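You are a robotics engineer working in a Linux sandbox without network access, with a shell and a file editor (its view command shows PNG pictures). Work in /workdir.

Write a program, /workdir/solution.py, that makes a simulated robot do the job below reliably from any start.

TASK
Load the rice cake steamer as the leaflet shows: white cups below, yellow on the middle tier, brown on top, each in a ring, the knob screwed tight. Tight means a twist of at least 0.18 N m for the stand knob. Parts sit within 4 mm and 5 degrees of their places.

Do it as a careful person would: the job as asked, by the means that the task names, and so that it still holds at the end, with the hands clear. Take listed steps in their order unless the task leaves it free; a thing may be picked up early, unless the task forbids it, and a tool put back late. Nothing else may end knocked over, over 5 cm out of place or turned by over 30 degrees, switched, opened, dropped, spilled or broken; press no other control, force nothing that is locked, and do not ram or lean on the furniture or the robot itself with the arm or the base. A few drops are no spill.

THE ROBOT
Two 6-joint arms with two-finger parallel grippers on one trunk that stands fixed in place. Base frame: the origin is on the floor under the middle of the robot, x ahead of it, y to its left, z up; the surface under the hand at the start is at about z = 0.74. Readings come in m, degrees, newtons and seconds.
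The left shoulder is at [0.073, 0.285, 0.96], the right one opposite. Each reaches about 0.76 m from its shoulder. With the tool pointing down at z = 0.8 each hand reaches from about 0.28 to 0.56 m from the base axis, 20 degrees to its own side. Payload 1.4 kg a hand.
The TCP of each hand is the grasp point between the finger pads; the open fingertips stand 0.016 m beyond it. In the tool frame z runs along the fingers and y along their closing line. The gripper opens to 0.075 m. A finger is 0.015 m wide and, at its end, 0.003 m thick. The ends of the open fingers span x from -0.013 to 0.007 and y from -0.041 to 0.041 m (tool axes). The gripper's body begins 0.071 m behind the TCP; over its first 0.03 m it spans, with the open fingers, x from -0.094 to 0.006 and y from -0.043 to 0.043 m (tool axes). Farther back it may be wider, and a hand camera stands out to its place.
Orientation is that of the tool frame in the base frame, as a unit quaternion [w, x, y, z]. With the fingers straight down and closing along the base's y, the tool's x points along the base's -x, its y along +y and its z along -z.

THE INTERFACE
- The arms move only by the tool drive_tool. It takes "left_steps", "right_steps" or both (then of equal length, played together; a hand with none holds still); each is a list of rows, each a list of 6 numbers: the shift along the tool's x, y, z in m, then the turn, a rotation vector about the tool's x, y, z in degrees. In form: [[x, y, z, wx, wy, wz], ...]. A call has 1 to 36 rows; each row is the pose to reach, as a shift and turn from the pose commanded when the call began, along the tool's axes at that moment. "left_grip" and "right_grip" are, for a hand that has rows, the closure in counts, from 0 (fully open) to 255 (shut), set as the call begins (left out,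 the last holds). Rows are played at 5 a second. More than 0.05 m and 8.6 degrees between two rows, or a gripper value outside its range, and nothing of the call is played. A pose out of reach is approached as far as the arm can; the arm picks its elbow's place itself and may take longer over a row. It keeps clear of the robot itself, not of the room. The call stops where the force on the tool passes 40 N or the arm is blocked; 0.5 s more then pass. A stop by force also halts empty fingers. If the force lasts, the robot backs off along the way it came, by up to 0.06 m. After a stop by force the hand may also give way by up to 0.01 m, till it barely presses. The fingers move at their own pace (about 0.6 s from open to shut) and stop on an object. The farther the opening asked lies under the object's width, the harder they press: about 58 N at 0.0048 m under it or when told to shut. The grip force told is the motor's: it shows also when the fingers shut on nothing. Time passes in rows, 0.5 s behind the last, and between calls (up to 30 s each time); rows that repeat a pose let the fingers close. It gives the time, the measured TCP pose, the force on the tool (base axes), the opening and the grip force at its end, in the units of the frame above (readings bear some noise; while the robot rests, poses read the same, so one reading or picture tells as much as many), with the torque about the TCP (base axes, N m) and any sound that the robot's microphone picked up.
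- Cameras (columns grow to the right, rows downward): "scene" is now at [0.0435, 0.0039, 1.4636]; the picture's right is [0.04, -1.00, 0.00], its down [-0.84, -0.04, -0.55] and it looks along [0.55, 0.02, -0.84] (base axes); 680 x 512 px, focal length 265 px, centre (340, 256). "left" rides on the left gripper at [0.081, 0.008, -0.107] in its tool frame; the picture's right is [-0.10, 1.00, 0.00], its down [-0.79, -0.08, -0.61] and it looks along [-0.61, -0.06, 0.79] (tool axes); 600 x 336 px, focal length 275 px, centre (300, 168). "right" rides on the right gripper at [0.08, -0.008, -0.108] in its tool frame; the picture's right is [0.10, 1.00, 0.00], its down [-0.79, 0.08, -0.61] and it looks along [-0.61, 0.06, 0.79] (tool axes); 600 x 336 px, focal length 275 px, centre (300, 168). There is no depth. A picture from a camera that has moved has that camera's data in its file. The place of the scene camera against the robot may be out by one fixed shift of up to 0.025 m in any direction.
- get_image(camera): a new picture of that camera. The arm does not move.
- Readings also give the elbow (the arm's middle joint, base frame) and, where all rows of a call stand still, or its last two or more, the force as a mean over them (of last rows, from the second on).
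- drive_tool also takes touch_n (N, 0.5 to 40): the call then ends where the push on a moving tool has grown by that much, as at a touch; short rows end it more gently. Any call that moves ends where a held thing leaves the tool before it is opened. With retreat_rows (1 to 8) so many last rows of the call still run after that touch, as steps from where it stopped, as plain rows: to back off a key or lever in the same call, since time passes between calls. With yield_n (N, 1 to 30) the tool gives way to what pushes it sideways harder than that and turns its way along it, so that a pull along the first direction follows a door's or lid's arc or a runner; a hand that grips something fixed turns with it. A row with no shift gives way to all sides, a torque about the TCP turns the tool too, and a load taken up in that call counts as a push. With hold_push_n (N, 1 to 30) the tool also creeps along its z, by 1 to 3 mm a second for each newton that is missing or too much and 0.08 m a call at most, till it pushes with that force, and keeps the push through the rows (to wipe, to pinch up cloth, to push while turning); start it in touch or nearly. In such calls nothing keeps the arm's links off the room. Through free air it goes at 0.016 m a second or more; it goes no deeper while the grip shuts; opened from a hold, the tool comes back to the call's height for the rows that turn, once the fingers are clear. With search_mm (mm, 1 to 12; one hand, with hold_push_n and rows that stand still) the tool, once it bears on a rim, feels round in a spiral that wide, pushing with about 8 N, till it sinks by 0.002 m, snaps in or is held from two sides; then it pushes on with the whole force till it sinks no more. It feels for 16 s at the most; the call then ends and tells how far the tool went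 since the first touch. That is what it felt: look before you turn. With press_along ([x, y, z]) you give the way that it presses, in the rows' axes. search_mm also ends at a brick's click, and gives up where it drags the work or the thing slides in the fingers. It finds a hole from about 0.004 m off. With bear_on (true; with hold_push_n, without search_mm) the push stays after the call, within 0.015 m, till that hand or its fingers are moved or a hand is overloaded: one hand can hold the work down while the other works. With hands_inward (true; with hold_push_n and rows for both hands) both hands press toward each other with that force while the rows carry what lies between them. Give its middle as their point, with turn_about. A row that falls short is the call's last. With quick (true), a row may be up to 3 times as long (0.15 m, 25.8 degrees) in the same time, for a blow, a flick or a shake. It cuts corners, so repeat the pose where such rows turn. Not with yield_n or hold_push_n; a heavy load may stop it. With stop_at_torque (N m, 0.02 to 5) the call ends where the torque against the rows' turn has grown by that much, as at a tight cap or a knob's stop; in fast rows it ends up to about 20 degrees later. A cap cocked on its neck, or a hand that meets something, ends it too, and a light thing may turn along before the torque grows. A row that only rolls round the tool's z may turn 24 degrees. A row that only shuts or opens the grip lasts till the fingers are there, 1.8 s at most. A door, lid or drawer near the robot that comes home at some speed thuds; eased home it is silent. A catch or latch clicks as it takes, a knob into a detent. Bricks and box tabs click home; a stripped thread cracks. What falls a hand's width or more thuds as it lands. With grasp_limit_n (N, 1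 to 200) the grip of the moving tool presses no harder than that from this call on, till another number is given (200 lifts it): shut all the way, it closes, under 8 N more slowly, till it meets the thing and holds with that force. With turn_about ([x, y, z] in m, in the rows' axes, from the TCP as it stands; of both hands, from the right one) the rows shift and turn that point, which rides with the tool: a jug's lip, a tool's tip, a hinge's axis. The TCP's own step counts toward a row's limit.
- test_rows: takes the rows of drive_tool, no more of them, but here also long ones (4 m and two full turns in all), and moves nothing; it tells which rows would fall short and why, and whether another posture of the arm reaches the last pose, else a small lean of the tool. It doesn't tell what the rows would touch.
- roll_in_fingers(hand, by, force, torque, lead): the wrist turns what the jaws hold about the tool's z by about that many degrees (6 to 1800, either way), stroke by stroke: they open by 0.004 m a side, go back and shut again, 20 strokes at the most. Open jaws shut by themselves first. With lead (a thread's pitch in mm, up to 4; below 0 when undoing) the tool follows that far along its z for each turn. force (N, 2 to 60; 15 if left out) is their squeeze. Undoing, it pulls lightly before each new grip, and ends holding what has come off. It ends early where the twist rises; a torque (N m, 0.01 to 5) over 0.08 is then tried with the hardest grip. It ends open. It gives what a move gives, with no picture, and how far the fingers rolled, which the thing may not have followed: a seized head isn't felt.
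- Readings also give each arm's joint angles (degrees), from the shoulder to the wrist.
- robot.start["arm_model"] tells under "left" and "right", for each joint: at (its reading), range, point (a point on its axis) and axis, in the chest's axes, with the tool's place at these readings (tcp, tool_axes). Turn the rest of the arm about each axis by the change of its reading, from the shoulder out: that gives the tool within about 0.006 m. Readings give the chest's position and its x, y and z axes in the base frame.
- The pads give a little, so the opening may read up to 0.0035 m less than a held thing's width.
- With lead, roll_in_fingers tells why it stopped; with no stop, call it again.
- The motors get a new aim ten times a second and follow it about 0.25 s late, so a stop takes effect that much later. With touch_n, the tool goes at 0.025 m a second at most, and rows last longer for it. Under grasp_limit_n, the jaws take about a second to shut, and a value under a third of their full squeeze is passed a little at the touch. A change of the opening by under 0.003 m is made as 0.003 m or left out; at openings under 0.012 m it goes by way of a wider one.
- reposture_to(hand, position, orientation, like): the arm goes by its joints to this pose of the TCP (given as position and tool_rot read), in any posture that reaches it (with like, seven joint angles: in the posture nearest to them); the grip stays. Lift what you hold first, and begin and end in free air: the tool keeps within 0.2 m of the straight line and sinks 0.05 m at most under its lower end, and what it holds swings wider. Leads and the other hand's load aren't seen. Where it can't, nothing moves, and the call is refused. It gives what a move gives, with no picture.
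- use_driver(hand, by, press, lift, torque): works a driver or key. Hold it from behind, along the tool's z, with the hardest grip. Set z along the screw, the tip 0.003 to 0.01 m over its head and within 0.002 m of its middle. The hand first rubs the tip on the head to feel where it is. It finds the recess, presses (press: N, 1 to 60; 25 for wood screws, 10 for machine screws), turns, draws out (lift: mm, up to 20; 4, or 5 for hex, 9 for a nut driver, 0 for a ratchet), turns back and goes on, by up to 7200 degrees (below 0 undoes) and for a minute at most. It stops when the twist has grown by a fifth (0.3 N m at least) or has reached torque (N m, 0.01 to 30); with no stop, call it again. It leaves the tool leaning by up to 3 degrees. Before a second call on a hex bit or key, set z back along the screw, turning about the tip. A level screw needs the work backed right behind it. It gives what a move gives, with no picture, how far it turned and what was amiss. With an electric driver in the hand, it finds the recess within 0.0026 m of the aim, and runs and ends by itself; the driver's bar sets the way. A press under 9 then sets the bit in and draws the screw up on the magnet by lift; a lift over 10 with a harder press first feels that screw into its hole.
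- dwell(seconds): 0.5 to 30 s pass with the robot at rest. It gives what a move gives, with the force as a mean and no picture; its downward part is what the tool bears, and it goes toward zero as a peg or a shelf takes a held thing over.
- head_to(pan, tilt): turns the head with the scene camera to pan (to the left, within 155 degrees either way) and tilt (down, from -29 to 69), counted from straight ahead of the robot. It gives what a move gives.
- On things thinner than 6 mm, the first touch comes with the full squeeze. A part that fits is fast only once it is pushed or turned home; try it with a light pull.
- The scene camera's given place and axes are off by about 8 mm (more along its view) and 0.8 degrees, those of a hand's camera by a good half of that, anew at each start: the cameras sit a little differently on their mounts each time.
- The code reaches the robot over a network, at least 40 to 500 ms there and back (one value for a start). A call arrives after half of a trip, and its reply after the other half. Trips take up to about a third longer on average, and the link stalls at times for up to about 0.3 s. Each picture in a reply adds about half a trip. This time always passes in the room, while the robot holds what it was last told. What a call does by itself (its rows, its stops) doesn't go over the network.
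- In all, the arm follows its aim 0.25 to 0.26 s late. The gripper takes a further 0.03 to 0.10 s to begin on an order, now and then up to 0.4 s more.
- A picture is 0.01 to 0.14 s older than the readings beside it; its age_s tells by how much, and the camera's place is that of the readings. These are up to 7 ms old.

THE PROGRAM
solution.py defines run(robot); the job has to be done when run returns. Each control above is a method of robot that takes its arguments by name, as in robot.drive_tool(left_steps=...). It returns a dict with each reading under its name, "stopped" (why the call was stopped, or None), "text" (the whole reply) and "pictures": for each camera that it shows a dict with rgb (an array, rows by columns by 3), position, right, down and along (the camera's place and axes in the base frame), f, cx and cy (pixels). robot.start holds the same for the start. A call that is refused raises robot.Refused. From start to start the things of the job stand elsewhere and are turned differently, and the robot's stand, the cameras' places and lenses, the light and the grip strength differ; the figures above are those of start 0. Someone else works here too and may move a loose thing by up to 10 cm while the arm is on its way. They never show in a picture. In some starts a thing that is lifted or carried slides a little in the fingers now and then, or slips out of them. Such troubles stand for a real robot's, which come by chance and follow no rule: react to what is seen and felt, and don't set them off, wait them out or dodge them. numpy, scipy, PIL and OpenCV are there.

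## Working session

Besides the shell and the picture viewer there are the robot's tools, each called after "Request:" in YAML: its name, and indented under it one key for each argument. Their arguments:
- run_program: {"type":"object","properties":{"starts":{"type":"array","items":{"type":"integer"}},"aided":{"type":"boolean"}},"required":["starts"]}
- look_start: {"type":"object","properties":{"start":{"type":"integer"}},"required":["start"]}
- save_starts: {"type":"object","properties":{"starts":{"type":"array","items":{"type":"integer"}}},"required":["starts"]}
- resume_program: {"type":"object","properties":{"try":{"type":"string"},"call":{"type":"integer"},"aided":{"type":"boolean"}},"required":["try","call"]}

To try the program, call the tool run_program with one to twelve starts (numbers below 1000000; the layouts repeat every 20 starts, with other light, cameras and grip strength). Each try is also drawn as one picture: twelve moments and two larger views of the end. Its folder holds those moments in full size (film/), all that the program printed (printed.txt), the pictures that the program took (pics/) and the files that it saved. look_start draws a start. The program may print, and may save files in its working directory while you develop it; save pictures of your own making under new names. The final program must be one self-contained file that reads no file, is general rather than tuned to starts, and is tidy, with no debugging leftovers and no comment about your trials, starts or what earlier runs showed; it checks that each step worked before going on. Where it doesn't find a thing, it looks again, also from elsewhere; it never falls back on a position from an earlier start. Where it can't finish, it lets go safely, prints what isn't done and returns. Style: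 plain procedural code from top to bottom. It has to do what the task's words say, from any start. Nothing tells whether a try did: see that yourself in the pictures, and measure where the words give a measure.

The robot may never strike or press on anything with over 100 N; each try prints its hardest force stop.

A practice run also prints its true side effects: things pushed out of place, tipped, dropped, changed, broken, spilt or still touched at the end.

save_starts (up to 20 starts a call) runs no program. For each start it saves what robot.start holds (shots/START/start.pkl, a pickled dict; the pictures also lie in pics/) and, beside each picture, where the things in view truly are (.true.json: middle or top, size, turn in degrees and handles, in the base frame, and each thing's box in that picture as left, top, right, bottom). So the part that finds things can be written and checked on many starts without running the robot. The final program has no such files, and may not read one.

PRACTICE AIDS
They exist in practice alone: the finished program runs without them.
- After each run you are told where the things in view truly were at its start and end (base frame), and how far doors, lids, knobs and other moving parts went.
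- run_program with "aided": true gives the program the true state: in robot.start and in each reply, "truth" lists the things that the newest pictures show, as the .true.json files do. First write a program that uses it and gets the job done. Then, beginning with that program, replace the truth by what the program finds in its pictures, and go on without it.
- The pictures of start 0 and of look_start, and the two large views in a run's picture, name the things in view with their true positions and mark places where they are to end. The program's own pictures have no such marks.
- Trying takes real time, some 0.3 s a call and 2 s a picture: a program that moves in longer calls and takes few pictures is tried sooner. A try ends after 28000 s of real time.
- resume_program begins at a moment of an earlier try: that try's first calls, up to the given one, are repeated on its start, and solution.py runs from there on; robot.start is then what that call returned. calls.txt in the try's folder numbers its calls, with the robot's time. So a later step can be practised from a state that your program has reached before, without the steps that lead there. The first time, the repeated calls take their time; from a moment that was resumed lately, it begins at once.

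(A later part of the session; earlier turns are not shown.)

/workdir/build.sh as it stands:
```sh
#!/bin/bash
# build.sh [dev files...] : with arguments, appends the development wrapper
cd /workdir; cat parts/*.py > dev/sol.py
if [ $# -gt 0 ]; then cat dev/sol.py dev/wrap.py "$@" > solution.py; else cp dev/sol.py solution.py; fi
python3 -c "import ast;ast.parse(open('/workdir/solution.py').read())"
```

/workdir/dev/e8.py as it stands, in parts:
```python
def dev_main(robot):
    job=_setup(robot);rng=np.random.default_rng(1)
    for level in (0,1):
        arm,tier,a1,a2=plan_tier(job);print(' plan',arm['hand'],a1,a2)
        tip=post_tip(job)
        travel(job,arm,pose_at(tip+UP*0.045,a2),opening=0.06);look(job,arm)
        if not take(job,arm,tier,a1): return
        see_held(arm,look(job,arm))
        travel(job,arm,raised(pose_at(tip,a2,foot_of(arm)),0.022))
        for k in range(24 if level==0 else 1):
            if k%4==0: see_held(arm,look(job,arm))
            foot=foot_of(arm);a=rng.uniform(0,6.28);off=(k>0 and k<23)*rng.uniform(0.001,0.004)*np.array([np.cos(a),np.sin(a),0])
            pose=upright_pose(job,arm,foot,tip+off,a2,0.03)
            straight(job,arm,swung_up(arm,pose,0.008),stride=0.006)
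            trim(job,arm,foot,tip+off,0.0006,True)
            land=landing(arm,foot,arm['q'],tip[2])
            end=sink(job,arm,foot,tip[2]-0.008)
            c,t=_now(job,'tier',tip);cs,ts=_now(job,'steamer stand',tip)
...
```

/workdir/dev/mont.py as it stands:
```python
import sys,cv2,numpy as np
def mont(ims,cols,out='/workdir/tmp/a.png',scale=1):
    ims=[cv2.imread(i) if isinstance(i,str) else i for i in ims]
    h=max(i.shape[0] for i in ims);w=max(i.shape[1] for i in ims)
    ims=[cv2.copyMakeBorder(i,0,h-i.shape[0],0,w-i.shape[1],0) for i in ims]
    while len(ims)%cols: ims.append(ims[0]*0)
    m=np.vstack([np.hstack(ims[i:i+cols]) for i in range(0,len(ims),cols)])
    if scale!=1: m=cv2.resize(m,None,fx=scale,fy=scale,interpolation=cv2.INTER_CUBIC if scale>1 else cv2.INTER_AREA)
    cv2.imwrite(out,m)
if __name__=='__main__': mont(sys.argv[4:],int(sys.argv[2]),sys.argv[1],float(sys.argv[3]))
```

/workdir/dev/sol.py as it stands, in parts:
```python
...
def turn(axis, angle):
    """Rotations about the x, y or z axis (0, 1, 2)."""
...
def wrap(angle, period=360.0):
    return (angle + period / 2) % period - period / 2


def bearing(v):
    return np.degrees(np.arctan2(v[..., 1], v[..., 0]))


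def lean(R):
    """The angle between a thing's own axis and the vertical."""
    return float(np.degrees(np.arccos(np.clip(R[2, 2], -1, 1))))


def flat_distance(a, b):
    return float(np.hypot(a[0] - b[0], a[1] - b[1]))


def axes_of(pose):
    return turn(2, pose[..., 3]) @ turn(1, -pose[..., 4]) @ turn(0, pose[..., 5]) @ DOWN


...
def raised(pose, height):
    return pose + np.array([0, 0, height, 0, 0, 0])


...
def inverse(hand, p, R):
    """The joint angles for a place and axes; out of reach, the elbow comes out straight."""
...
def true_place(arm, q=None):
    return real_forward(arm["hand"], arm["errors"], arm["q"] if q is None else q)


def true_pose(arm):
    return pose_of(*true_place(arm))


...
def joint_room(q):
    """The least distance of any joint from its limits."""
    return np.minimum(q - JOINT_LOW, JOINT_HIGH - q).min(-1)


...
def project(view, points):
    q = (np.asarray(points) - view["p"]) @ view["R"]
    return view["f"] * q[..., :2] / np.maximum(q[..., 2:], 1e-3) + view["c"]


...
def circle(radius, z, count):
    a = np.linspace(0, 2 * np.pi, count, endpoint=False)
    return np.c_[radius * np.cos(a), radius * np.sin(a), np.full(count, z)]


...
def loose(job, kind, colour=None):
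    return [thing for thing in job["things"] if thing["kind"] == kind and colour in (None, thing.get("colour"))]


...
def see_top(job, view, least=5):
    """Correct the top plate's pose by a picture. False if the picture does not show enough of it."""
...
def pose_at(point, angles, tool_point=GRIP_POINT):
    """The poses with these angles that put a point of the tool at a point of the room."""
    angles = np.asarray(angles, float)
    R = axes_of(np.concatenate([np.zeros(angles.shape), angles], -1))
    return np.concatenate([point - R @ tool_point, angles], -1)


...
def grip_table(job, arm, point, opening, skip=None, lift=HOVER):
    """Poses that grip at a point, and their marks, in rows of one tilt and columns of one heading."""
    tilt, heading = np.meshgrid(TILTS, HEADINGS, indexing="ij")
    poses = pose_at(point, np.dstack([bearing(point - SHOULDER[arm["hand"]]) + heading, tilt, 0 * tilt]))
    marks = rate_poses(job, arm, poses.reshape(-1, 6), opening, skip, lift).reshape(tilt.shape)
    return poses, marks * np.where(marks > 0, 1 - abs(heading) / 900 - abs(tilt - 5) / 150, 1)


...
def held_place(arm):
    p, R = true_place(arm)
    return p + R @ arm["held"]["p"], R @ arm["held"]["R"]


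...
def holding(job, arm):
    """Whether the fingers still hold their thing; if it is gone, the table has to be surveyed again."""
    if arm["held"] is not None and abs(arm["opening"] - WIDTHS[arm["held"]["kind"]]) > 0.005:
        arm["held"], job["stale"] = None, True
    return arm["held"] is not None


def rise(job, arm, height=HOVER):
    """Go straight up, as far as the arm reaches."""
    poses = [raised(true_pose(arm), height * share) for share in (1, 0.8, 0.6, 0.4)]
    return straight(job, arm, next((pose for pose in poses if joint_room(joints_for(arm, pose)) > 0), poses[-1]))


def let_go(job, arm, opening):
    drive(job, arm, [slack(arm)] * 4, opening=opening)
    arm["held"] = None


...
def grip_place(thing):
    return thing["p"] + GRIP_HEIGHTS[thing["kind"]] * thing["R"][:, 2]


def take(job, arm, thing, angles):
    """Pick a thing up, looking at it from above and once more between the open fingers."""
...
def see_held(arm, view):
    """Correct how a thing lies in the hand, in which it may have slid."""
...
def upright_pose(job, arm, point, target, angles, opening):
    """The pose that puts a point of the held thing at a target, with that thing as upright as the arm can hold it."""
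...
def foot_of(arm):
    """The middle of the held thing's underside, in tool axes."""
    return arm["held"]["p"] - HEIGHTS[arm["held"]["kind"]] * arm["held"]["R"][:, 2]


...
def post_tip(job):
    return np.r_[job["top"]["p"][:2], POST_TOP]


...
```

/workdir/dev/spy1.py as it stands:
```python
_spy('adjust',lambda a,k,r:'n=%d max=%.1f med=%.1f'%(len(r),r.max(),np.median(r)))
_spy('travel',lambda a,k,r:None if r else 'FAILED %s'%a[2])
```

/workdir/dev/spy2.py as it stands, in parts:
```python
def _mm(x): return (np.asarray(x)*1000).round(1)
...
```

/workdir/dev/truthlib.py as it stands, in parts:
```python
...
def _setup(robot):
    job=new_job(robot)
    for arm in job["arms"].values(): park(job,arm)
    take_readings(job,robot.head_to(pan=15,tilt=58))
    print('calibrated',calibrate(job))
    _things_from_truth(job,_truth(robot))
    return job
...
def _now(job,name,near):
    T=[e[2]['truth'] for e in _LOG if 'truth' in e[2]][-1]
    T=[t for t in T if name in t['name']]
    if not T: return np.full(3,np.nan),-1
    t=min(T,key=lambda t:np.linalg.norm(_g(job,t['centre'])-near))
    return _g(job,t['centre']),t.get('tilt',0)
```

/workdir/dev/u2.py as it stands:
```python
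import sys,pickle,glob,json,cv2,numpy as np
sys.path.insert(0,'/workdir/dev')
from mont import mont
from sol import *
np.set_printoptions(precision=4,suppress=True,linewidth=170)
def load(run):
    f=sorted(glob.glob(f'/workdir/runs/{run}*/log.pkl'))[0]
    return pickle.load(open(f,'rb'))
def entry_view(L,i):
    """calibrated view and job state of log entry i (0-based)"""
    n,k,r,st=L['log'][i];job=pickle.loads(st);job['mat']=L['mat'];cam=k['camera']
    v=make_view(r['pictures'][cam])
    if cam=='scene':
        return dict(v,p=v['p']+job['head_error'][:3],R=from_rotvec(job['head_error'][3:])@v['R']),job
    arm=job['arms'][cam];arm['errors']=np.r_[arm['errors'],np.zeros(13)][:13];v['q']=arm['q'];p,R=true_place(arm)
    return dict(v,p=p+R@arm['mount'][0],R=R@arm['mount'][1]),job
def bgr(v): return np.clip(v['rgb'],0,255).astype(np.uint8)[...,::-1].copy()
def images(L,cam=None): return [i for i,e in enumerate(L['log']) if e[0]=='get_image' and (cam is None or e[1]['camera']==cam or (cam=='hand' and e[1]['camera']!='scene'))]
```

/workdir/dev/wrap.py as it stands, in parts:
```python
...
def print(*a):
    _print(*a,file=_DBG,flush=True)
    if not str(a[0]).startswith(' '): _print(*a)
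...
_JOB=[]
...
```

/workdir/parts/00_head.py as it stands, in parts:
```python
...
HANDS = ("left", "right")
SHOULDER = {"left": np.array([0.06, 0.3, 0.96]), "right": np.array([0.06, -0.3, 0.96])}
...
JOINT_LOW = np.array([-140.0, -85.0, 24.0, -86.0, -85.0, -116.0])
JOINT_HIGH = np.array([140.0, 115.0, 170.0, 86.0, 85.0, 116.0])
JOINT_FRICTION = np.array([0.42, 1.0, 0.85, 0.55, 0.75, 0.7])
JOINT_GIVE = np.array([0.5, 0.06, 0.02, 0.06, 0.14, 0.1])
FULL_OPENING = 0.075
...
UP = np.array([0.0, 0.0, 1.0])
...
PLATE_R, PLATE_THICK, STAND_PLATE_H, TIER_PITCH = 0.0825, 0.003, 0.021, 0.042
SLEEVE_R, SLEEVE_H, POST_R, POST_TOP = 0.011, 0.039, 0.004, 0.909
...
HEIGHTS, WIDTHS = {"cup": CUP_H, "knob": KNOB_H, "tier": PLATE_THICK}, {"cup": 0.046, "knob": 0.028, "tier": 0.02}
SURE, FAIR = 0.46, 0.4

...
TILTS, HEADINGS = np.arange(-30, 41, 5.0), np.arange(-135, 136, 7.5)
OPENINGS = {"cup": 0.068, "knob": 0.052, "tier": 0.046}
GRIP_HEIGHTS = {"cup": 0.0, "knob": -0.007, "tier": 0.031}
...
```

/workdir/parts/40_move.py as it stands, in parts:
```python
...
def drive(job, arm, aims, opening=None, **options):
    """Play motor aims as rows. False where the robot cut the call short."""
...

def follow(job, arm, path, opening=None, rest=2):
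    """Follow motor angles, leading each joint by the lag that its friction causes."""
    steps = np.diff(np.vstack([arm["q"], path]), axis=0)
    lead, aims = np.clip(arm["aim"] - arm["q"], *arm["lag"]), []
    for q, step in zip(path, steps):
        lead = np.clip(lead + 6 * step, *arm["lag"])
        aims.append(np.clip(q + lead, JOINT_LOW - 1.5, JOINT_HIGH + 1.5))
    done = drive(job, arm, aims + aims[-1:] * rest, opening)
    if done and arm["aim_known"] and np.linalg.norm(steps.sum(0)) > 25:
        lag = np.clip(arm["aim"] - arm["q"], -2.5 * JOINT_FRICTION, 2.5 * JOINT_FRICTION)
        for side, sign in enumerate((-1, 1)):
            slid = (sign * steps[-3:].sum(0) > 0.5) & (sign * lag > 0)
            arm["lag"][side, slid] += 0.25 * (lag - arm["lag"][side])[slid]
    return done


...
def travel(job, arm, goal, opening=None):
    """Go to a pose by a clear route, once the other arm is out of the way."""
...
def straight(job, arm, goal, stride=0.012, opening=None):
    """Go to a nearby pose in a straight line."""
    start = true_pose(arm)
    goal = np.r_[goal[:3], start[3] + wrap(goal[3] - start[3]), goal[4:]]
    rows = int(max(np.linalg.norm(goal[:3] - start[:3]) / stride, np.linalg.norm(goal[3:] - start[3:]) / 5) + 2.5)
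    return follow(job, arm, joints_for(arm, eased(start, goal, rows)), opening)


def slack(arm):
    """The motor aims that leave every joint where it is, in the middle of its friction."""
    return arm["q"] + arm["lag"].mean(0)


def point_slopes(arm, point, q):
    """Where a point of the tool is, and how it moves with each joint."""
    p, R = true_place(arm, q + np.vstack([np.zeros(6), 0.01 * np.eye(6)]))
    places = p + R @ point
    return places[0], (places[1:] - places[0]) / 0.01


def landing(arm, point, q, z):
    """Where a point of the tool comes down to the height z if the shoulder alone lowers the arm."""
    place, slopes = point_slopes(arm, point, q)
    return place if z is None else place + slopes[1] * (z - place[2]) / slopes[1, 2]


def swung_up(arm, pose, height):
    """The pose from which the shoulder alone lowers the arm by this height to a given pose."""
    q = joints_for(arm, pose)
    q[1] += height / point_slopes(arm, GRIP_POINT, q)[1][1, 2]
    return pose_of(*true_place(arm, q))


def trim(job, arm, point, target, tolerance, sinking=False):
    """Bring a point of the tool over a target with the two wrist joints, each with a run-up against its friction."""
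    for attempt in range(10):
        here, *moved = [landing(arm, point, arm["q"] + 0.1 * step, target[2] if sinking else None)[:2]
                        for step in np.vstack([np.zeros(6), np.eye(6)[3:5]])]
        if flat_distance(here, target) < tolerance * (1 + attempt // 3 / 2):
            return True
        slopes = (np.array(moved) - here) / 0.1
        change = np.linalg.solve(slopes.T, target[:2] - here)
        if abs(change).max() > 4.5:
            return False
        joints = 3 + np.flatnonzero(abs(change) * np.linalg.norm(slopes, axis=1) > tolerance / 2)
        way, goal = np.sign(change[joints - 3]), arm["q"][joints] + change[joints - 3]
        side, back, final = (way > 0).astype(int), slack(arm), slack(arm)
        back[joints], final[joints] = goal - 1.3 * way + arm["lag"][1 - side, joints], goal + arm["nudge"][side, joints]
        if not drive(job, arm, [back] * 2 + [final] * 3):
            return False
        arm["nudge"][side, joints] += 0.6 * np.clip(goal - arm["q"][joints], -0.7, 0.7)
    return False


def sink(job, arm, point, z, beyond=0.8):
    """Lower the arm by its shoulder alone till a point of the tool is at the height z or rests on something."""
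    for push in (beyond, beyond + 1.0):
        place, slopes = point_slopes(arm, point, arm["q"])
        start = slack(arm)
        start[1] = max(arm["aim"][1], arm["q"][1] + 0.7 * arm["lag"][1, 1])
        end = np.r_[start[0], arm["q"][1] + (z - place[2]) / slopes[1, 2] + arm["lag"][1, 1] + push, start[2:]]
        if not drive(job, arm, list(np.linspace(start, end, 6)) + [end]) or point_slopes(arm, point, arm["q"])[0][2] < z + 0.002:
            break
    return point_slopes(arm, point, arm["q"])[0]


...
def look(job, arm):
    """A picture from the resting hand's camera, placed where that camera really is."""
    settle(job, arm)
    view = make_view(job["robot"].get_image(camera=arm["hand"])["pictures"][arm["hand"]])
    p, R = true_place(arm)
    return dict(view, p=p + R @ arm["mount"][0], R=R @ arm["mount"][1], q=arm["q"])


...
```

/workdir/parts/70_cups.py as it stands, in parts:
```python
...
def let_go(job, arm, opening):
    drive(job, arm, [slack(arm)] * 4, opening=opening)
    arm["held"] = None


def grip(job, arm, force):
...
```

```bash
cd /workdir; python3 - <<'E'
import re
def sub(f,a,b):
    s=open(f).read();assert s.count(a)==1,(f,a,s.count(a));open(f,'w').write(s.replace(a,b))
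sub('parts/00_head.py','JOINT_GIVE =','JOINT_SOFTNESS = np.array([0.72, 0.85, 0.85, 4.6, 4.6, 4.6])\nJOINT_GIVE =')
sub('parts/00_head.py','SURE, FAIR','WEIGHTS = {"cup": 0.4, "knob": 0.2, "tier": 3.0}\nSURE, FAIR')
f='parts/40_move.py'
sub(f,'''def follow(job, arm, path, opening=None, rest=2):
    """Follow motor angles, leading each joint by the lag that its friction causes."""
    steps = np.diff(np.vstack([arm["q"], path]), axis=0)
    lead, aims = np.clip(arm["aim"] - arm["q"], *arm["lag"]), []
    for q, step in zip(path, steps):
        lead = np.clip(lead + 6 * step, *arm["lag"])
        aims.append(np.clip(q + lead, JOINT_LOW - 1.5, JOINT_HIGH + 1.5))
    done = drive(job, arm, aims + aims[-1:] * rest, opening)
    if done and arm["aim_known"] and np.linalg.norm(steps.sum(0)) > 25:
        lag = np.clip(arm["aim"] - arm["q"], -2.5 * JOINT_FRICTION, 2.5 * JOINT_FRICTION)
''','''def point_slopes(arm, point, q):
    """Where a point of the tool is, and how it moves with each joint."""
    p, R = true_place(arm, q + np.vstack([np.zeros(6), 0.01 * np.eye(6)]))
    places = p + R @ point
    return places[0], (places[1:] - places[0]) / 0.01


def bearing_aim(arm, q):
    """The motor aims that bear the weight of the held thing at the angles q, friction aside."""
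    if arm["held"] is None:
        return q.copy()
    return q + JOINT_SOFTNESS * WEIGHTS[arm["held"]["kind"]] * np.degrees(point_slopes(arm, arm["held"]["p"], q)[1][:, 2])


def follow(job, arm, path, opening=None, rest=2):
    """Follow motor angles, leading each joint by the lag that its friction causes."""
    steps = np.diff(np.vstack([arm["q"], path]), axis=0)
    lead, aims = np.clip(arm["aim"] - bearing_aim(arm, arm["q"]), *arm["lag"]), []
    for q, step in zip(path, steps):
        lead = np.clip(lead + 6 * step, *arm["lag"])
        aims.append(np.clip(bearing_aim(arm, q) + lead, JOINT_LOW - 1.5, JOINT_HIGH + 1.5))
    done = drive(job, arm, aims + aims[-1:] * rest, opening)
    if done and arm["aim_known"] and arm["held"] is None and np.linalg.norm(steps.sum(0)) > 25:
        lag = np.clip(arm["aim"] - arm["q"], -2.5 * JOINT_FRICTION, 2.5 * JOINT_FRICTION)
''')
sub(f,'''    return arm["q"] + arm["lag"].mean(0)


def point_slopes(arm, point, q):
    """Where a point of the tool is, and how it moves with each joint."""
    p, R = true_place(arm, q + np.vstack([np.zeros(6), 0.01 * np.eye(6)]))
    places = p + R @ point
    return places[0], (places[1:] - places[0]) / 0.01
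''','''    return bearing_aim(arm, arm["q"]) + arm["lag"].mean(0)
''')
sub(f,'''        back[joints], final[joints] = goal - 1.3 * way + arm["lag"][1 - side, joints], goal + arm["nudge"][side, joints]
''','''        aim = bearing_aim(arm, arm["q"])[joints] + change[joints - 3]
        back[joints], final[joints] = aim - 1.3 * way + arm["lag"][1 - side, joints], aim + arm["nudge"][side, joints]
''')
sub(f,'''        start = slack(arm)
        start[1] = max(arm["aim"][1], arm["q"][1] + 0.7 * arm["lag"][1, 1])
        end = np.r_[start[0], arm["q"][1] + (z - place[2]) / slopes[1, 2] + arm["lag"][1, 1] + push, start[2:]]
''','''        start, shoulder = slack(arm), bearing_aim(arm, arm["q"])[1]
        start[1] = max(arm["aim"][1], shoulder + 0.7 * arm["lag"][1, 1])
        end = np.r_[start[0], shoulder + (z - place[2]) / slopes[1, 2] + arm["lag"][1, 1] + push, start[2:]]
''')
sub('parts/70_cups.py','''    drive(job, arm, [slack(arm)] * 4, opening=opening)
    arm["held"] = None
''','''    arm["held"] = None
    drive(job, arm, [slack(arm)] * 4, opening=opening)
''')
sub('dev/e8.py',"opening=0.06);look(job,arm)\n","opening=0.06);see_top(job,look(job,arm));tip=post_tip(job)\n")
sub('dev/e8.py',"24 if level==0","20 if level==0")
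s=open('dev/e8.py').read().replace('k<23','k<19');open('dev/e8.py','w').write(s)
E
./build.sh dev/spy1.py dev/spy2.py dev/truthlib.py dev/e8.py
```

```text
(no output)
```

Request:
run_program:
  starts: [22]
  aided: true

```text
start 22: the program ran to its end; ended at 461 s after 242 calls; force stops 0; side effects: none; picture: runs/021_start22/film.png
truly, at the start (base frame, m): steamer stand middle [0.365, 0.053, 0.829], turned -90.0 degrees; white batter cup middle [0.232, -0.249, 0.764], turned -62.0 degrees; white batter cup middle [0.224, 0.08, 0.764], turned -98.0 degrees; white batter cup middle [0.44, -0.172, 0.764], turned 90.0 degrees; white batter cup middle [0.446, -0.275, 0.764], turned -169.0 degrees; steamer tier middle [0.42, 0.253, 0.771], turned -70.0 degrees; yellow batter cup middle [0.472, -0.363, 0.764], turned -91.0 degrees; yellow batter cup middle [0.345, -0.332, 0.764], turned 90.0 degrees; yellow batter cup middle [0.344, -0.404, 0.754], turned 22.0 degrees; yellow batter cup middle [0.348, -0.228, 0.764], turned 132.0 degrees; steamer tier middle [0.27, 0.388, 0.771], turned -50.0 degrees; brown batter cup middle [0.213, -0.367, 0.764], turned -13.0 degrees; brown batter cup middle [0.316, -0.118, 0.764], turned 178.0 degrees; brown batter cup middle [0.47, -0.093, 0.764], turned 175.0 degrees; brown batter cup middle [0.21, -0.167, 0.764], turned -144.0 degrees; stand knob middle [0.236, 0.182, 0.762], turned -102.0 degrees
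truly, at the end (base frame, m): steamer stand middle [0.365, 0.053, 0.829], turned -90.0 degrees; white batter cup middle [0.232, -0.249, 0.764], turned -62.0 degrees; white batter cup middle [0.224, 0.08, 0.764], turned -98.0 degrees; white batter cup middle [0.44, -0.172, 0.764], turned 90.0 degrees; white batter cup middle [0.446, -0.275, 0.764], turned -169.0 degrees; steamer tier middle [0.365, 0.053, 0.873], turned -83.0 degrees; yellow batter cup middle [0.472, -0.363, 0.764], turned -91.0 degrees; yellow batter cup middle [0.345, -0.332, 0.764], turned 90.0 degrees; yellow batter cup middle [0.344, -0.404, 0.754], turned 22.0 degrees; yellow batter cup middle [0.348, -0.228, 0.764], turned 132.0 degrees; steamer tier middle [0.365, 0.053, 0.831], turned -173.0 degrees; brown batter cup middle [0.213, -0.367, 0.764], turned -13.0 degrees; brown batter cup middle [0.316, -0.118, 0.764], turned 178.0 degrees; brown batter cup middle [0.47, -0.093, 0.764], turned 175.0 degrees; brown batter cup middle [0.21, -0.167, 0.764], turned -144.0 degrees; stand knob middle [0.236, 0.182, 0.762], turned -102.0 degrees
calibrated True
gauge rot 0.21 shift -0.3j resid [0.2 0.1 0.3]
```

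```bash
cd /workdir; grep -v "trim True\|sink n" runs/021_start22/debug.txt | cut -c1-170
```

```text
  [40] adjust n=16 max=2.2 med=1.1 (1.6s)
calibrated True
gauge rot 0.21 shift -0.3j resid [0.2 0.1 0.3]
 plan left [ -7.2917 -25.      -0.    ] [-137.2747  -25.       -0.    ]
  [45] see_top True [0.1 0.1 0.3] 0.0
  [49] see_again  True 16.00 [-1.4  0.3 -0.3] lean 0.2
  [52] see_again  True 13.00 [-0.4  0.7  0.3] lean 0.2
  [58] see_again held True 11.00 [-0.1 -0.5 -0.3] lean 0.4
  [62] see_again held True 11.00 [ 0.  -0.   0.1] lean 0.7
 T 0 land [-0.2 -0.1] 0.2 end [-0.9  0.8 -8.5] true [-1.2  0.1 -9. ] 2 stand [-0.2  0.1] 0 [-1.5, 1.9, -1.5]
 T 1 land [2.2 3.2] 3.8 end [ 1.7  3.  -8.1] true [ 0.8  1.1 -8. ] 3 stand [-0.2  0.1] 0 [-1.1, 2.2, -1.3]
 T 2 land [-0.7  2. ] 2.1 end [ 1.2  2.8 -6.1] true [-0.2  0.1 -6. ] 2 stand [-0.2  0.1] 0 [-0.9, 1.3, -1.3]
  [83] straight True off [ 1.8 -0.5  6.1] room 13.9 (0.0s)
 T 3 land [ 1.1 -2.4] 2.7 end [  1.5   2.3 -13.9] true [  0.8  -0.9 -14. ] 3 stand [-0.2  0.1] 0 [-2.1, 1.4, -1.3]
  [91] see_again held True 11.00 [-1.3 -1.4  0.1] lean 2.7
 T 4 land [-0.7  0.4] 0.8 end [-0.5  0.8 -7. ] true [ -1.2   0.1 -12. ] 2 stand [-0.2  0.1] 0 [-1.5, 1.9, -1.0]
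 T 5 land [ 0.1 -2.9] 2.9 end [ 0.7 -4.3  5. ] true [-0.2 -4.9  0. ] 4 stand [-0.2  0.1] 0 [-4.3, 0.7, 5.4]
 T 6 land [-1.8  3.1] 3.6 end [-0.3  1.5 -8.2] true [ -1.2   0.1 -13. ] 1 stand [-0.2  0.1] 0 [-0.6, 1.2, -1.4]
 T 7 land [-1.3  2.5] 2.8 end [-0.3  1.5 -9.3] true [ -1.2   0.1 -14. ] 2 stand [-0.2  0.1] 0 [-1.3, 2.0, -1.0]
  [120] see_again held True 11.00 [-0.1  0.2 -5. ] lean 0.7
 T 8 land [1.9 1.1] 2.2 end [ 0.1  1.9 -8.6] true [-0.2  1.1 -9. ] 1 stand [-0.2  0.1] 0 [-1.0, 2.4, -2.1]
 T 9 land [0.1 1.9] 1.9 end [-0.4  1.8 -8.1] true [-0.2  0.1 -8. ] 1 stand [-0.2  0.1] 0 [0.0, 1.1, -2.1]
 T 10 land [ 0.5 -1.9] 2.0 end [ 0.7  0.5 -7.3] true [-0.2 -0.9 -7. ] 2 stand [-0.2  0.1] 0 [0.2, 1.5, -1.8]
 T 11 land [-3.2  0.2] 3.2 end [ -0.6   1.6 -10.4] true [ -1.2  -0.9 -11. ] 3 stand [-0.2  0.1] 0 [-0.8, 0.8, -0.9]
  [147] see_again held True 11.00 [-0. -0. -0.] lean 0.9
 T 12 land [ 3.4 -0.9] 3.5 end [ 3.3 -1.2  0.2] true [ 2.8 -1.9  0. ] 3 stand [-0.2  0.1] 0 [-2.8, 1.0, 3.5]
 T 13 land [-2.1  0.2] 2.1 end [-0.5  1.3 -6.8] true [-1.2  0.1 -7. ] 1 stand [-0.2  0.1] 0 [0.3, 1.3, -1.7]
 T 14 land [2.6 2.7] 3.7 end [  0.9   2.  -10.2] true [  0.8   0.1 -10. ] 2 stand [-0.2  0.1] 0 [-1.8, 0.4, -1.4]
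 T 15 land [-1.3 -0.6] 1.4 end [-0.2  1.6 -8.4] true [-1.2  0.1 -8. ] 1 stand [-0.2  0.1] 0 [-0.6, 1.5, -1.8]
  [178] see_again held True 11.00 [-0.1 -0.1 -0. ] lean 0.2
 T 16 land [-2.1 -1.6] 2.7 end [-0.2  1.5 -6.7] true [-1.2 -0.9 -7. ] 2 stand [-0.2  0.1] 0 [-0.8, 1.5, -2.0]
 T 17 land [-2.9 -1.8] 3.4 end [-2.1 -1.7 -0. ] true [-3.2 -3.   0. ] 3 stand [-0.2  0.1] 0 [-3.7, 0.8, 4.4]
 T 18 land [2.2 0.6] 2.3 end [  0.7   2.3 -15. ] true [  0.8   0.1 -15. ] 3 stand [-0.2  0.1] 0 [-0.6, 1.2, -0.8]
 T 19 land [ 0.3 -0.7] 0.8 end [-1.   0.6 -8.8] true [-1.2  0.1 -9. ] 1 stand [-0.2  0.1] 0 [-1.7, 1.5, -1.2]
 D own [ 0.8 -0.1  3.8] true [-0.2 -0.9  3.4] 0 stand [-0.2  0.1] 0 [-0.3, -0.5, -0.2]
 D own [ 1.  -0.1  5.4] true [-0.2 -0.9  5.1] 0 stand [-0.2  0.1] 0 [-0.4, 0.8, 0.0]
 D own [ 0.5 -1.   5.4] true [-0.2  0.1  5.8] 1 stand [-0.2  0.1] 0 [0.0, 0.5, -1.1]
  [211] see_top True [ 0.3  1.3 -0.2] 0.1
 plan left [-14.9664   5.       0.    ] [-28.1682   5.       0.    ]
  [215] see_top True [ 0.2 -1.5 -0.1] -0.1
  [218] see_again  True 15.00 [ 0.2  0.9 -0.3] lean 0.2
  [221] see_again  True 13.00 [-0.  -0.  -0.1] lean 0.2
  [227] see_again held True 14.00 [-0.1 -0.3  0.1] lean 0.2
  [230] see_again held True 15.00 [ 0.  0. -0.] lean 0.6
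 T 0 land [-0.3  0.2] 0.3 end [-1.1  1.  -9.7] true [ -0.8   0.3 -10. ] 2 stand [-0.8  0.3] 0 [-2.0, 0.0, -1.6]
 D own [-0.4 -0.5  1.6] true [ 0.2 -0.7  2.2] 0 stand [-0.8  0.3] 0 [2.6, -1.4, -1.2]
 D own [0.4 0.1 0.8] true [-0.8  0.3  0.6] 0 stand [-0.8  0.3] 0 [1.3, -0.6, -0.9]
  [236] straight True off [-0.2 -0.4  6.3] room 24.2 (0.0s)
 D own [ 0.  -0.6  6.3] true [ -0.8   0.3 -39.9] 0 stand [-0.8  0.3] 0 [1.4, -0.3, 0.3]
  [240] see_top True [ 0.2  0.3 -0.2] 0.1
```

```bash
cd /workdir/dev; cat layouts.py | head -20; cat > t29.py <<'E'
from u2 import *
import os
for s in range(20):
    f=glob.glob(f'/workdir/shots/{s}/**/*scene*.true.json',recursive=True)
    T=json.load(open(f[0]));T=T if isinstance(T,list) else T['things']
    st=[t for t in T if 'steamer stand' in t['name']];kn=[t for t in T if 'knob' in t['name']]
    if not st: print(s,'no stand');continue
    p=np.array([*st[0]['centre'][:2],0.925]);out=[]
    for hand in HANDS:
        o=[]
        for tilt in (-10,0,10,20,30,35):
            hs=np.arange(-180,180,2.5)
            P=pose_at(p,np.c_[bearing(p-SHOULDER[hand])+hs,hs*0+tilt,hs*0])
            ok=joint_room(inverse(hand,P[:,:3],axes_of(P)))>3
            lab,n=ndimage.label(ok)
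            if n:
                b=max(range(1,n+1),key=lambda k:(lab==k).sum());o.append('%d:%d..%d'%(tilt,hs[lab==b][0],hs[lab==b][-1]))
        out.append('%s r=%.3f %s'%(hand[0],flat_distance(p,SHOULDER[hand]),' '.join(o)))
    print(s,'knob',kn[0]['centre'][:2] if kn else None,' | '.join(out))
E
python3 t29.py; python3 - <<'E'
import sys;sys.path.insert(0,'/workdir/dev')
from u2 import *
L=load('021');ims=[]
for i in images(L,'left'):
    v,job=entry_view(L,i)
    for P in ([0.236,0.182,0.765],[0.365,0.053,0.895]):
        u=project(v,np.array(P));d=np.linalg.norm(v['p']-P)
        if 30<u[0]<570 and 30<u[1]<306 and d<0.3 and not job['arms']['left']['held']:
            x,y=u.astype(int);ims.append((d,cv2.resize(bgr(v)[y-30:y+30,x-30:x+30],None,fx=4,fy=4,interpolation=cv2.INTER_CUBIC)))
ims=[a for d,a in sorted(ims,key=lambda x:x[0])[:10]]
mont(ims,5)
E
```

```text
import json, numpy as np, cv2, pickle
tiles=[]
for s in range(20):
    th={}
    for c in ['scene','left','right']:
        for t in json.load(open(f'shots/{s}/pics/000_{c}.true.json'))['things']:
            th[(t['name'],tuple(t['centre']))]=t
    im=np.full((260,560,3),255,np.uint8)
    P=lambda x,y:(int(280-y*400),int(260-(x-0.1)*400))
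    for t in th.values():
        n=t['name'];c=t['centre']
        col={'white':(200,200,200),'yello':(0,200,255),'brown':(20,70,150),'stand':(0,0,0)}.get(n[:5],(150,100,100) if 'tier' in n else (0,0,255))
        cv2.circle(im,P(c[0],c[1]),int(t['size'][0]*200),col,-1 if 'steamer' not in n else 2)
        if 'steamer' in n:
            a=np.radians(t['yaw']); cv2.line(im,P(c[0],c[1]),P(c[0]+.08*np.cos(a),c[1]+.08*np.sin(a)),col,1)
    for y in (.3,-.3): cv2.circle(im,P(0.1,y),4,(0,128,0),-1); cv2.circle(im,P(0.06,y),int(.6*400),(0,128,0),1)
    cv2.putText(im,str(s),(5,20),0,.7,(0,0,0),2); cv2.rectangle(im,(0,0),(559,259),(0,0,0))
    tiles.append(im)
    print(s,len(th),[(t['name'][-5:],t['centre'],t['yaw'],t['size'],t['foot_top_z']) for t in th.values() if 'cup' not in t['name']], set(tuple(t['size']) for t in th.values() if 'cup' in t['name']), set(t['name'] for t in th.values() if 'cup' not in t['name']))
cv2.imwrite('tmp/layouts.png',np.vstack([np.hstack(tiles[i*3:i*3+3]) if i<6 else np.hstack(tiles[18:]+[tiles[0]*0]) for i in range(7)]))
0 knob [0.351, -0.075] l r=0.548 30:-47..47 35:-55..55 | r r=0.542 30:-52..52 35:-60..60
1 knob [0.375, 0.311] l r=0.486 -10:-120..-102 10:-40..40 20:-75..75 30:-80..80 35:-80..80 | r r=0.683 
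2 knob [0.236, 0.182] l r=0.392 -10:-120..-52 0:-117..117 10:-112..112 20:-107..107 30:-100..100 35:-97..97 | r r=0.467 -10:-120..-92 0:-117..-92 10:-85..85 20:-85..85 30:-85..85 35:-82..82
3 knob [0.335, 0.23] l r=0.518 20:-47..47 30:-67..67 35:-70..70 | r r=0.576 30:-17..17 35:-37..37
4 knob [0.277, 0.172] l r=0.393 -10:-120..-52 0:-117..117 10:-112..112 20:-107..107 30:-100..100 35:-97..97 | r r=0.472 -10:-120..-95 0:-115..-100 10:-75..75 20:-82..82 30:-82..82 35:-82..82
5 knob [0.292, 0.226] l r=0.419 -10:-120..-67 0:-117..117 10:-112..112 20:-105..105 30:-95..95 35:-92..92 | r r=0.596 35:-20..20
6 knob [0.336, 0.216] l r=0.509 -10:-117..-115 20:-60..60 30:-70..70 35:-72..72 | r r=0.703 
7 knob [0.257, 0.332] l r=0.386 -10:-120..-47 0:-117..117 10:-112..112 20:-107..107 30:-102..102 35:-97..97 | r r=0.581 30:0..0 35:-35..35
8 knob [0.267, 0.009] l r=0.432 -10:-120..-75 0:-117..-32 10:-112..112 20:-100..100 30:-92..92 35:-90..90 | r r=0.501 -10:-117..-110 20:-65..65 30:-75..75 35:-75..75
9 knob [0.222, 0.066] l r=0.392 -10:-120..-52 0:-117..117 10:-112..112 20:-107..107 30:-100..100 35:-97..97 | r r=0.467 -10:-120..-92 0:-117..-92 10:-85..85 20:-85..85 30:-85..85 35:-82..82
10 knob [0.304, 0.125] l r=0.472 -10:-120..-95 0:-115..-100 10:-75..75 20:-82..82 30:-82..82 35:-82..82 | r r=0.545 30:-50..50 35:-57..57
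11 knob [0.258, 0.205] l r=0.400 -10:-120..-57 0:-117..117 10:-112..112 20:-107..107 30:-100..100 35:-95..95 | r r=0.479 -10:-120..-97 0:-115..-110 10:-62..62 20:-80..80 30:-80..80 35:-80..80
12 knob [0.285, 0.225] l r=0.408 -10:-120..-62 0:-117..117 10:-112..112 20:-107..107 30:-97..97 35:-95..95 | r r=0.685 
13 knob [0.284, 0.262] l r=0.406 -10:-120..-60 0:-117..117 10:-112..112 20:-107..107 30:-97..97 35:-95..95 | r r=0.537 30:-55..55 35:-62..62
14 knob [0.333, 0.359] l r=0.437 -10:-120..-77 0:-117..-42 10:-112..112 20:-97..97 30:-92..92 35:-90..90 | r r=0.602 35:-7..7
15 knob [0.378, 0.183] l r=0.508 -10:-117..-112 20:-60..60 30:-72..72 35:-72..72 | r r=0.573 30:-22..22 35:-40..40
16 knob [0.367, 0.039] l r=0.498 -10:-117..-107 20:-67..67 30:-75..75 35:-77..77 | r r=0.602 35:-7..7
17 knob [0.367, 0.269] l r=0.496 -10:-117..-107 20:-70..70 30:-75..75 35:-77..77 | r r=0.608 
18 knob [0.282, 0.119] l r=0.474 -10:-120..-97 0:-115..-102 10:-72..72 20:-82..82 30:-82..82 35:-82..82 | r r=0.537 30:-55..55 35:-62..62
19 knob [0.272, 0.239] l r=0.497 -10:-117..-107 20:-67..67 30:-75..75 35:-77..77 | r r=0.642 
```

View /workdir/tmp/a.png

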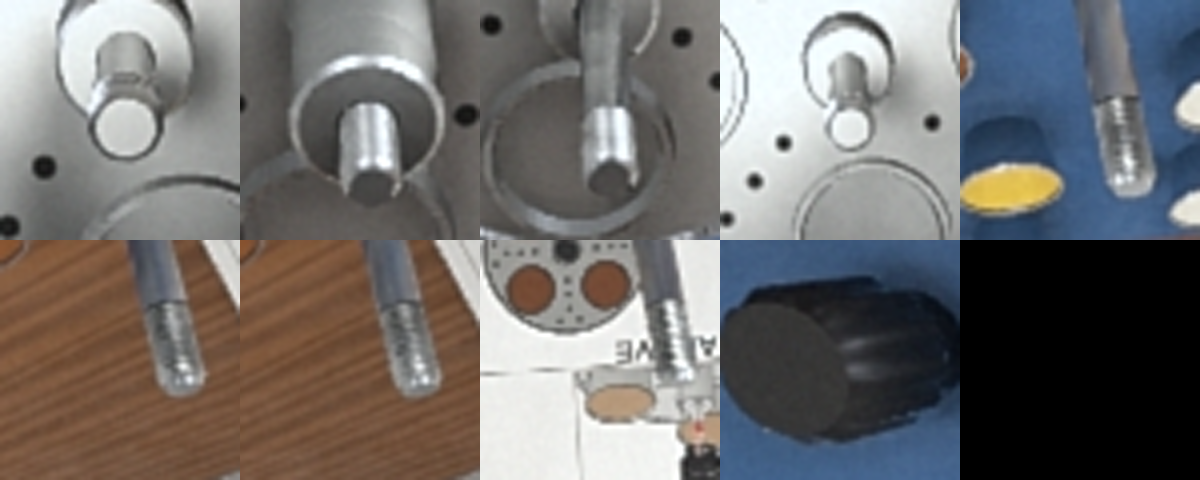

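```bash
cd /workdir; cat > parts/75_tiers.py <<'E'
# ---------------------------------------------------------------- the tiers

def post_tip(job):
    return np.r_[job["top"]["p"][:2], POST_TOP]


def askew(job, R):
    """By how much a tier's rings are turned against those of the top plate."""
    return wrap(bearing((job["top"]["R"].T @ R)[:, 0]), 90)


def plan_tier(job):
    """(arm, tier, angles to take it, angles to leave it), with its rings over those below where that can be done."""
    seat, options = job["top"]["p"] + UP * (TIER_PITCH + GRIP_HEIGHTS["tier"]), []
    for arm in job["arms"].values():
        leaves, leave_marks = grip_table(job, arm, seat, 0.04, lift=POST_TOP + 0.058 - seat[2])
        for tier in loose(job, "tier"):
            takes, take_marks = grip_table(job, arm, grip_place(tier), OPENINGS["tier"], tier)
            turned = wrap(askew(job, tier["R"]) + leaves[0, None, :, 3] - takes[0, :, None, 3], 90)
            marks = np.minimum(take_marks[:, :, None], leave_marks[:, None, :]) * np.where(abs(turned) <= 3.75, 1, 0.2)
            tilt, first, last = np.unravel_index(marks.argmax(), marks.shape)
            options.append((marks.max() / (1 + tier.get("misses", 0)), (arm, tier, takes[tilt, first, 3:], leaves[tilt, last, 3:])))
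    mark, plan = max(options, key=lambda option: option[0], default=(0, None))
    return plan if mark > 0 else None


def feel_for_post(job, arm, angles, depth):
    """Lower the held tier or knob onto the post's tip, place after place, till the tip is in its bore."""
    tip = post_tip(job)
    if not travel(job, arm, raised(pose_at(tip, angles, foot_of(arm)), 0.022)):
        return False
    for offset in np.vstack([np.zeros((2, 3)), circle(0.003, 0, 6)]):
        if not holding(job, arm) or not see_held(arm, look(job, arm)) or lean(held_place(arm)[1]) > 9:
            return False
        foot = foot_of(arm)
        if arm["held"]["kind"] == "tier":
            angles = angles - [np.clip(askew(job, axes_of(np.r_[tip, angles]) @ arm["held"]["R"]), -6, 6), 0, 0]
        pose = upright_pose(job, arm, foot, tip + offset, angles, 0.04)
        straight(job, arm, swung_up(arm, pose, 0.009), stride=0.006)
        if trim(job, arm, foot, tip + offset, 0.0008, True):
            sink(job, arm, foot, tip[2] - depth)
            if holding(job, arm) and see_held(arm, look(job, arm)):
                p, R = held_place(arm)
                if p[2] - HEIGHTS[arm["held"]["kind"]] < tip[2] - 0.6 * depth and lean(R) < 6:
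                    return True
        straight(job, arm, raised(pose, 0.018))
    return False


def slide_down(job, arm):
    """Lower the held tier along the post till it rests on the sleeve below, and let it go."""
    seat, foot = job["top"]["p"] + UP * SLEEVE_H, foot_of(arm)
    angles = upright_pose(job, arm, foot, seat, true_pose(arm)[3:], 0.04)[3:]
    for z in np.linspace(POST_TOP - 0.01, seat[2], 4)[1:]:
        straight(job, arm, pose_at(np.r_[seat[:2], z], angles, foot), stride=0.006)
    sink(job, arm, foot, seat[2] - 0.002)
    yaw = bearing(held_place(arm)[1][:, 0])
    let_go(job, arm, OPENINGS["tier"])
    job.update(top={"p": job["top"]["p"] + UP * TIER_PITCH, "R": turn(2, yaw)}, level=job["level"] + 1, filled=[])
    rise(job, arm)


E
cat >> dev/wrap.py <<'E'
def _save(job,name='state.pkl'):
    d={k:v for k,v in job.items() if k!='robot'}
    d['arms']={h:dict(a,reply={k:v for k,v in a['reply'].items() if k!='pictures'}) for h,a in job['arms'].items()}
    _pk.dump(d,open('state_%d.pkl'%len(_LOG),'wb'));print('saved at call',len(_LOG))
def _restore(robot,path):
    job=_pk.load(open(path,'rb'));job['robot']=robot;_JOB.append(job);return job
E
cat > dev/e9.py <<'E'
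def dev_main(robot):
    job=_setup(robot)
    for level in (0,1):
        arm,tier,a1,a2=plan_tier(job);print(' plan',arm['hand'],a1,a2)
        travel(job,arm,pose_at(post_tip(job)+UP*0.045,a2),opening=0.06);see_top(job,look(job,arm))
        if not take(job,arm,tier,a1): return
        if not feel_for_post(job,arm,a2,0.009): return
        slide_down(job,arm)
        see_top(job,look(job,arm))
    _save(job)
    arm=job['arms']['left'];knob=loose(job,'knob')[0]
    poses,marks=grip_table(job,arm,grip_place(knob),OPENINGS['knob'],knob)
    t=list(TILTS).index(20);a1=poses[t,marks[t].argmax(),3:];print(' knob',a1,marks[t].max())
    if not take(job,arm,knob,a1): return
    tip=post_tip(job);a2=np.array([bearing(tip-SHOULDER['left'])+60,20,0])
    travel(job,arm,raised(pose_at(tip,a2,foot_of(arm)),0.022))
    v=look(job,arm);see_top(job,v);see_held(arm,v)
    c,t=_now(job,'knob',tip);print(' own-true',_mm(held_place(arm)[0]-UP*0.0125-c),t,lean(held_place(arm)[1]))
    _save(job)
E
./build.sh dev/spy1.py dev/spy2.py dev/truthlib.py dev/e9.py
```

```text
(no output)
```

Request:
run_program:
  starts: [36]
  aided: true

```text
start 36: the program ran to its end; ended at 215 s after 119 calls; force stops 0; side effects: cups knob is still touched; picture: runs/022_start36/film.png
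truly, at the start (base frame, m): steamer stand middle [0.514, 0.096, 0.829], turned -90.0 degrees; white batter cup middle [0.4, -0.21, 0.764], turned 90.0 degrees; white batter cup middle [0.399, -0.05, 0.764], turned 90.0 degrees; white batter cup middle [0.59, -0.129, 0.764], turned 90.0 degrees; white batter cup middle [0.59, -0.209, 0.764], turned 90.0 degrees; steamer tier middle [0.568, 0.296, 0.771], turned -70.0 degrees; yellow batter cup middle [0.621, -0.278, 0.764], turned 77.0 degrees; yellow batter cup middle [0.537, -0.307, 0.764], turned 8.0 degrees; yellow batter cup middle [0.495, -0.129, 0.764], turned 90.0 degrees; yellow batter cup middle [0.473, -0.199, 0.764], turned -127.0 degrees; steamer tier middle [0.417, 0.43, 0.771], turned -50.0 degrees; brown batter cup middle [0.424, -0.31, 0.764], turned -169.0 degrees; brown batter cup middle [0.494, -0.049, 0.764], turned 90.0 degrees; brown batter cup middle [0.596, -0.06, 0.764], turned -73.0 degrees; brown batter cup middle [0.4, -0.13, 0.764], turned 90.0 degrees; stand knob middle [0.367, 0.039, 0.762], turned -167.0 degrees
truly, at the end (base frame, m): steamer stand middle [0.514, 0.096, 0.829], turned -90.0 degrees; white batter cup middle [0.4, -0.21, 0.764], turned 90.0 degrees; white batter cup middle [0.399, -0.05, 0.764], turned 90.0 degrees; white batter cup middle [0.59, -0.129, 0.764], turned 90.0 degrees; white batter cup middle [0.59, -0.209, 0.764], turned 90.0 degrees; steamer tier middle [0.513, 0.096, 0.831], turned -89.0 degrees; yellow batter cup middle [0.621, -0.278, 0.764], turned 77.0 degrees; yellow batter cup middle [0.537, -0.307, 0.764], turned 8.0 degrees; yellow batter cup middle [0.495, -0.129, 0.764], turned 90.0 degrees; yellow batter cup middle [0.473, -0.199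, 0.764], turned -127.0 degrees; steamer tier middle [0.514, 0.095, 0.873], turned -89.0 degrees; brown batter cup middle [0.424, -0.31, 0.764], turned -169.0 degrees; brown batter cup middle [0.494, -0.049, 0.764], turned 90.0 degrees; brown batter cup middle [0.596, -0.06, 0.764], turned -73.0 degrees; brown batter cup middle [0.4, -0.13, 0.764], turned 90.0 degrees; stand knob middle [0.513, 0.094, 0.944], turned -83.0 degrees
calibrated True
gauge rot 0.39 shift (0.1+1.1j) resid [0.4 0.2 0.1]
saved at call 106
saved at call 119
```

```bash
cd /workdir; cat runs/022_start36/debug.txt | cut -c1-170; tail -3 runs/022_start36/calls.txt | cut -c1-200; cd dev; python3 - <<'E'
from u2 import *
L=load('022');I=images(L,'left')[-3:]
mont([bgr(entry_view(L,i)[0]) for i in I],2)
E
```

```text
  [41] adjust n=23 max=2.9 med=1.1 (1.9s)
calibrated True
gauge rot 0.39 shift (0.1+1.1j) resid [0.4 0.2 0.1]
 plan left [104.754 -25.     -0.   ] [ 88.4556 -25.      -0.    ]
  [44] see_top True [-0.8 -1.3  0.3] -0.0
  [47] see_again  True 18.00 [ 2.5  1.2 -1.1] lean 0.2
  [50] see_again  True 18.00 [ 1.4 -1.2 -0.8] lean 0.2
  [50] trim True n=0 from [-0.6 -0.3] z 0.0 to [-0.6 -0.3]
  [56] see_again held True 19.00 [0.3 0.1 0.8] lean 0.5
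  [60] trim True n=3 from [ 0.8 -1.9] z 9.5 to [-0.5  0.4]
  [61] sink n=1 off [ 0.9  0.1 -0.2]
  [63] see_again held True 20.00 [0. 0. 0.] lean 1.1
  [65] straight True off [ 2.2 -0.7  8.6] room 12.5 (0.0s)
  [66] straight True off [3.4 0.4 7.6] room 12.5 (0.0s)
  [67] sink n=1 off [ 1.6 -0.6  0.7]
  [72] see_top True [ 1.7 -0.   0.4] -0.1
 plan left [12.6652 15.      0.    ] [-24.1415  15.       0.    ]
  [76] see_top True [-2.5  1.5  0.8] 0.0
  [79] see_again  True 18.00 [ 1.4  1.3 -1.4] lean 0.1
  [82] see_again  True 16.00 [ 1.2  1.  -2.1] lean 0.1
  [82] trim True n=0 from [-1.2 -1.5] z 0.0 to [-1.2 -1.5]
  [88] see_again held True 16.00 [-0.3 -0.1  0.6] lean 1.5
  [94] trim True n=5 from [ 1.  -3.1] z 7.6 to [-0.1  0.2]
  [95] sink n=1 off [ 0.6  1.  -1.6]
  [97] see_again held True 16.00 [-0.  0.  0.] lean 1.6
  [101] sink n=1 off [0.4 0.5 1.1]
  [106] see_top True [-0.1 -0.2 -0.6] -0.1
saved at call 106
 knob [-47.6912  20.       0.    ] 0.8916666666666667
  [110] see_again  True 0.43 [ 1.9 -3.5 -1.3] lean 3.3
  [113] see_again  True 0.45 [ 1.3 -1.2 -1.5] lean 2.3
  [113] trim True n=0 from [-0.7  0.2] z 0.0 to [-0.7  0.2]
  [119] see_top True [0.9 1.6 0.2] 0.1
  [119] see_again held True 0.51 [ 1.4  0.5 -0.4] lean 1.7
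 own-true [0.5 2.7 0.3] 1 1.7222361708812022
saved at call 119
117 213.3 s drive_tool
118 214.6 s dwell
119 214.8 s get_image
```

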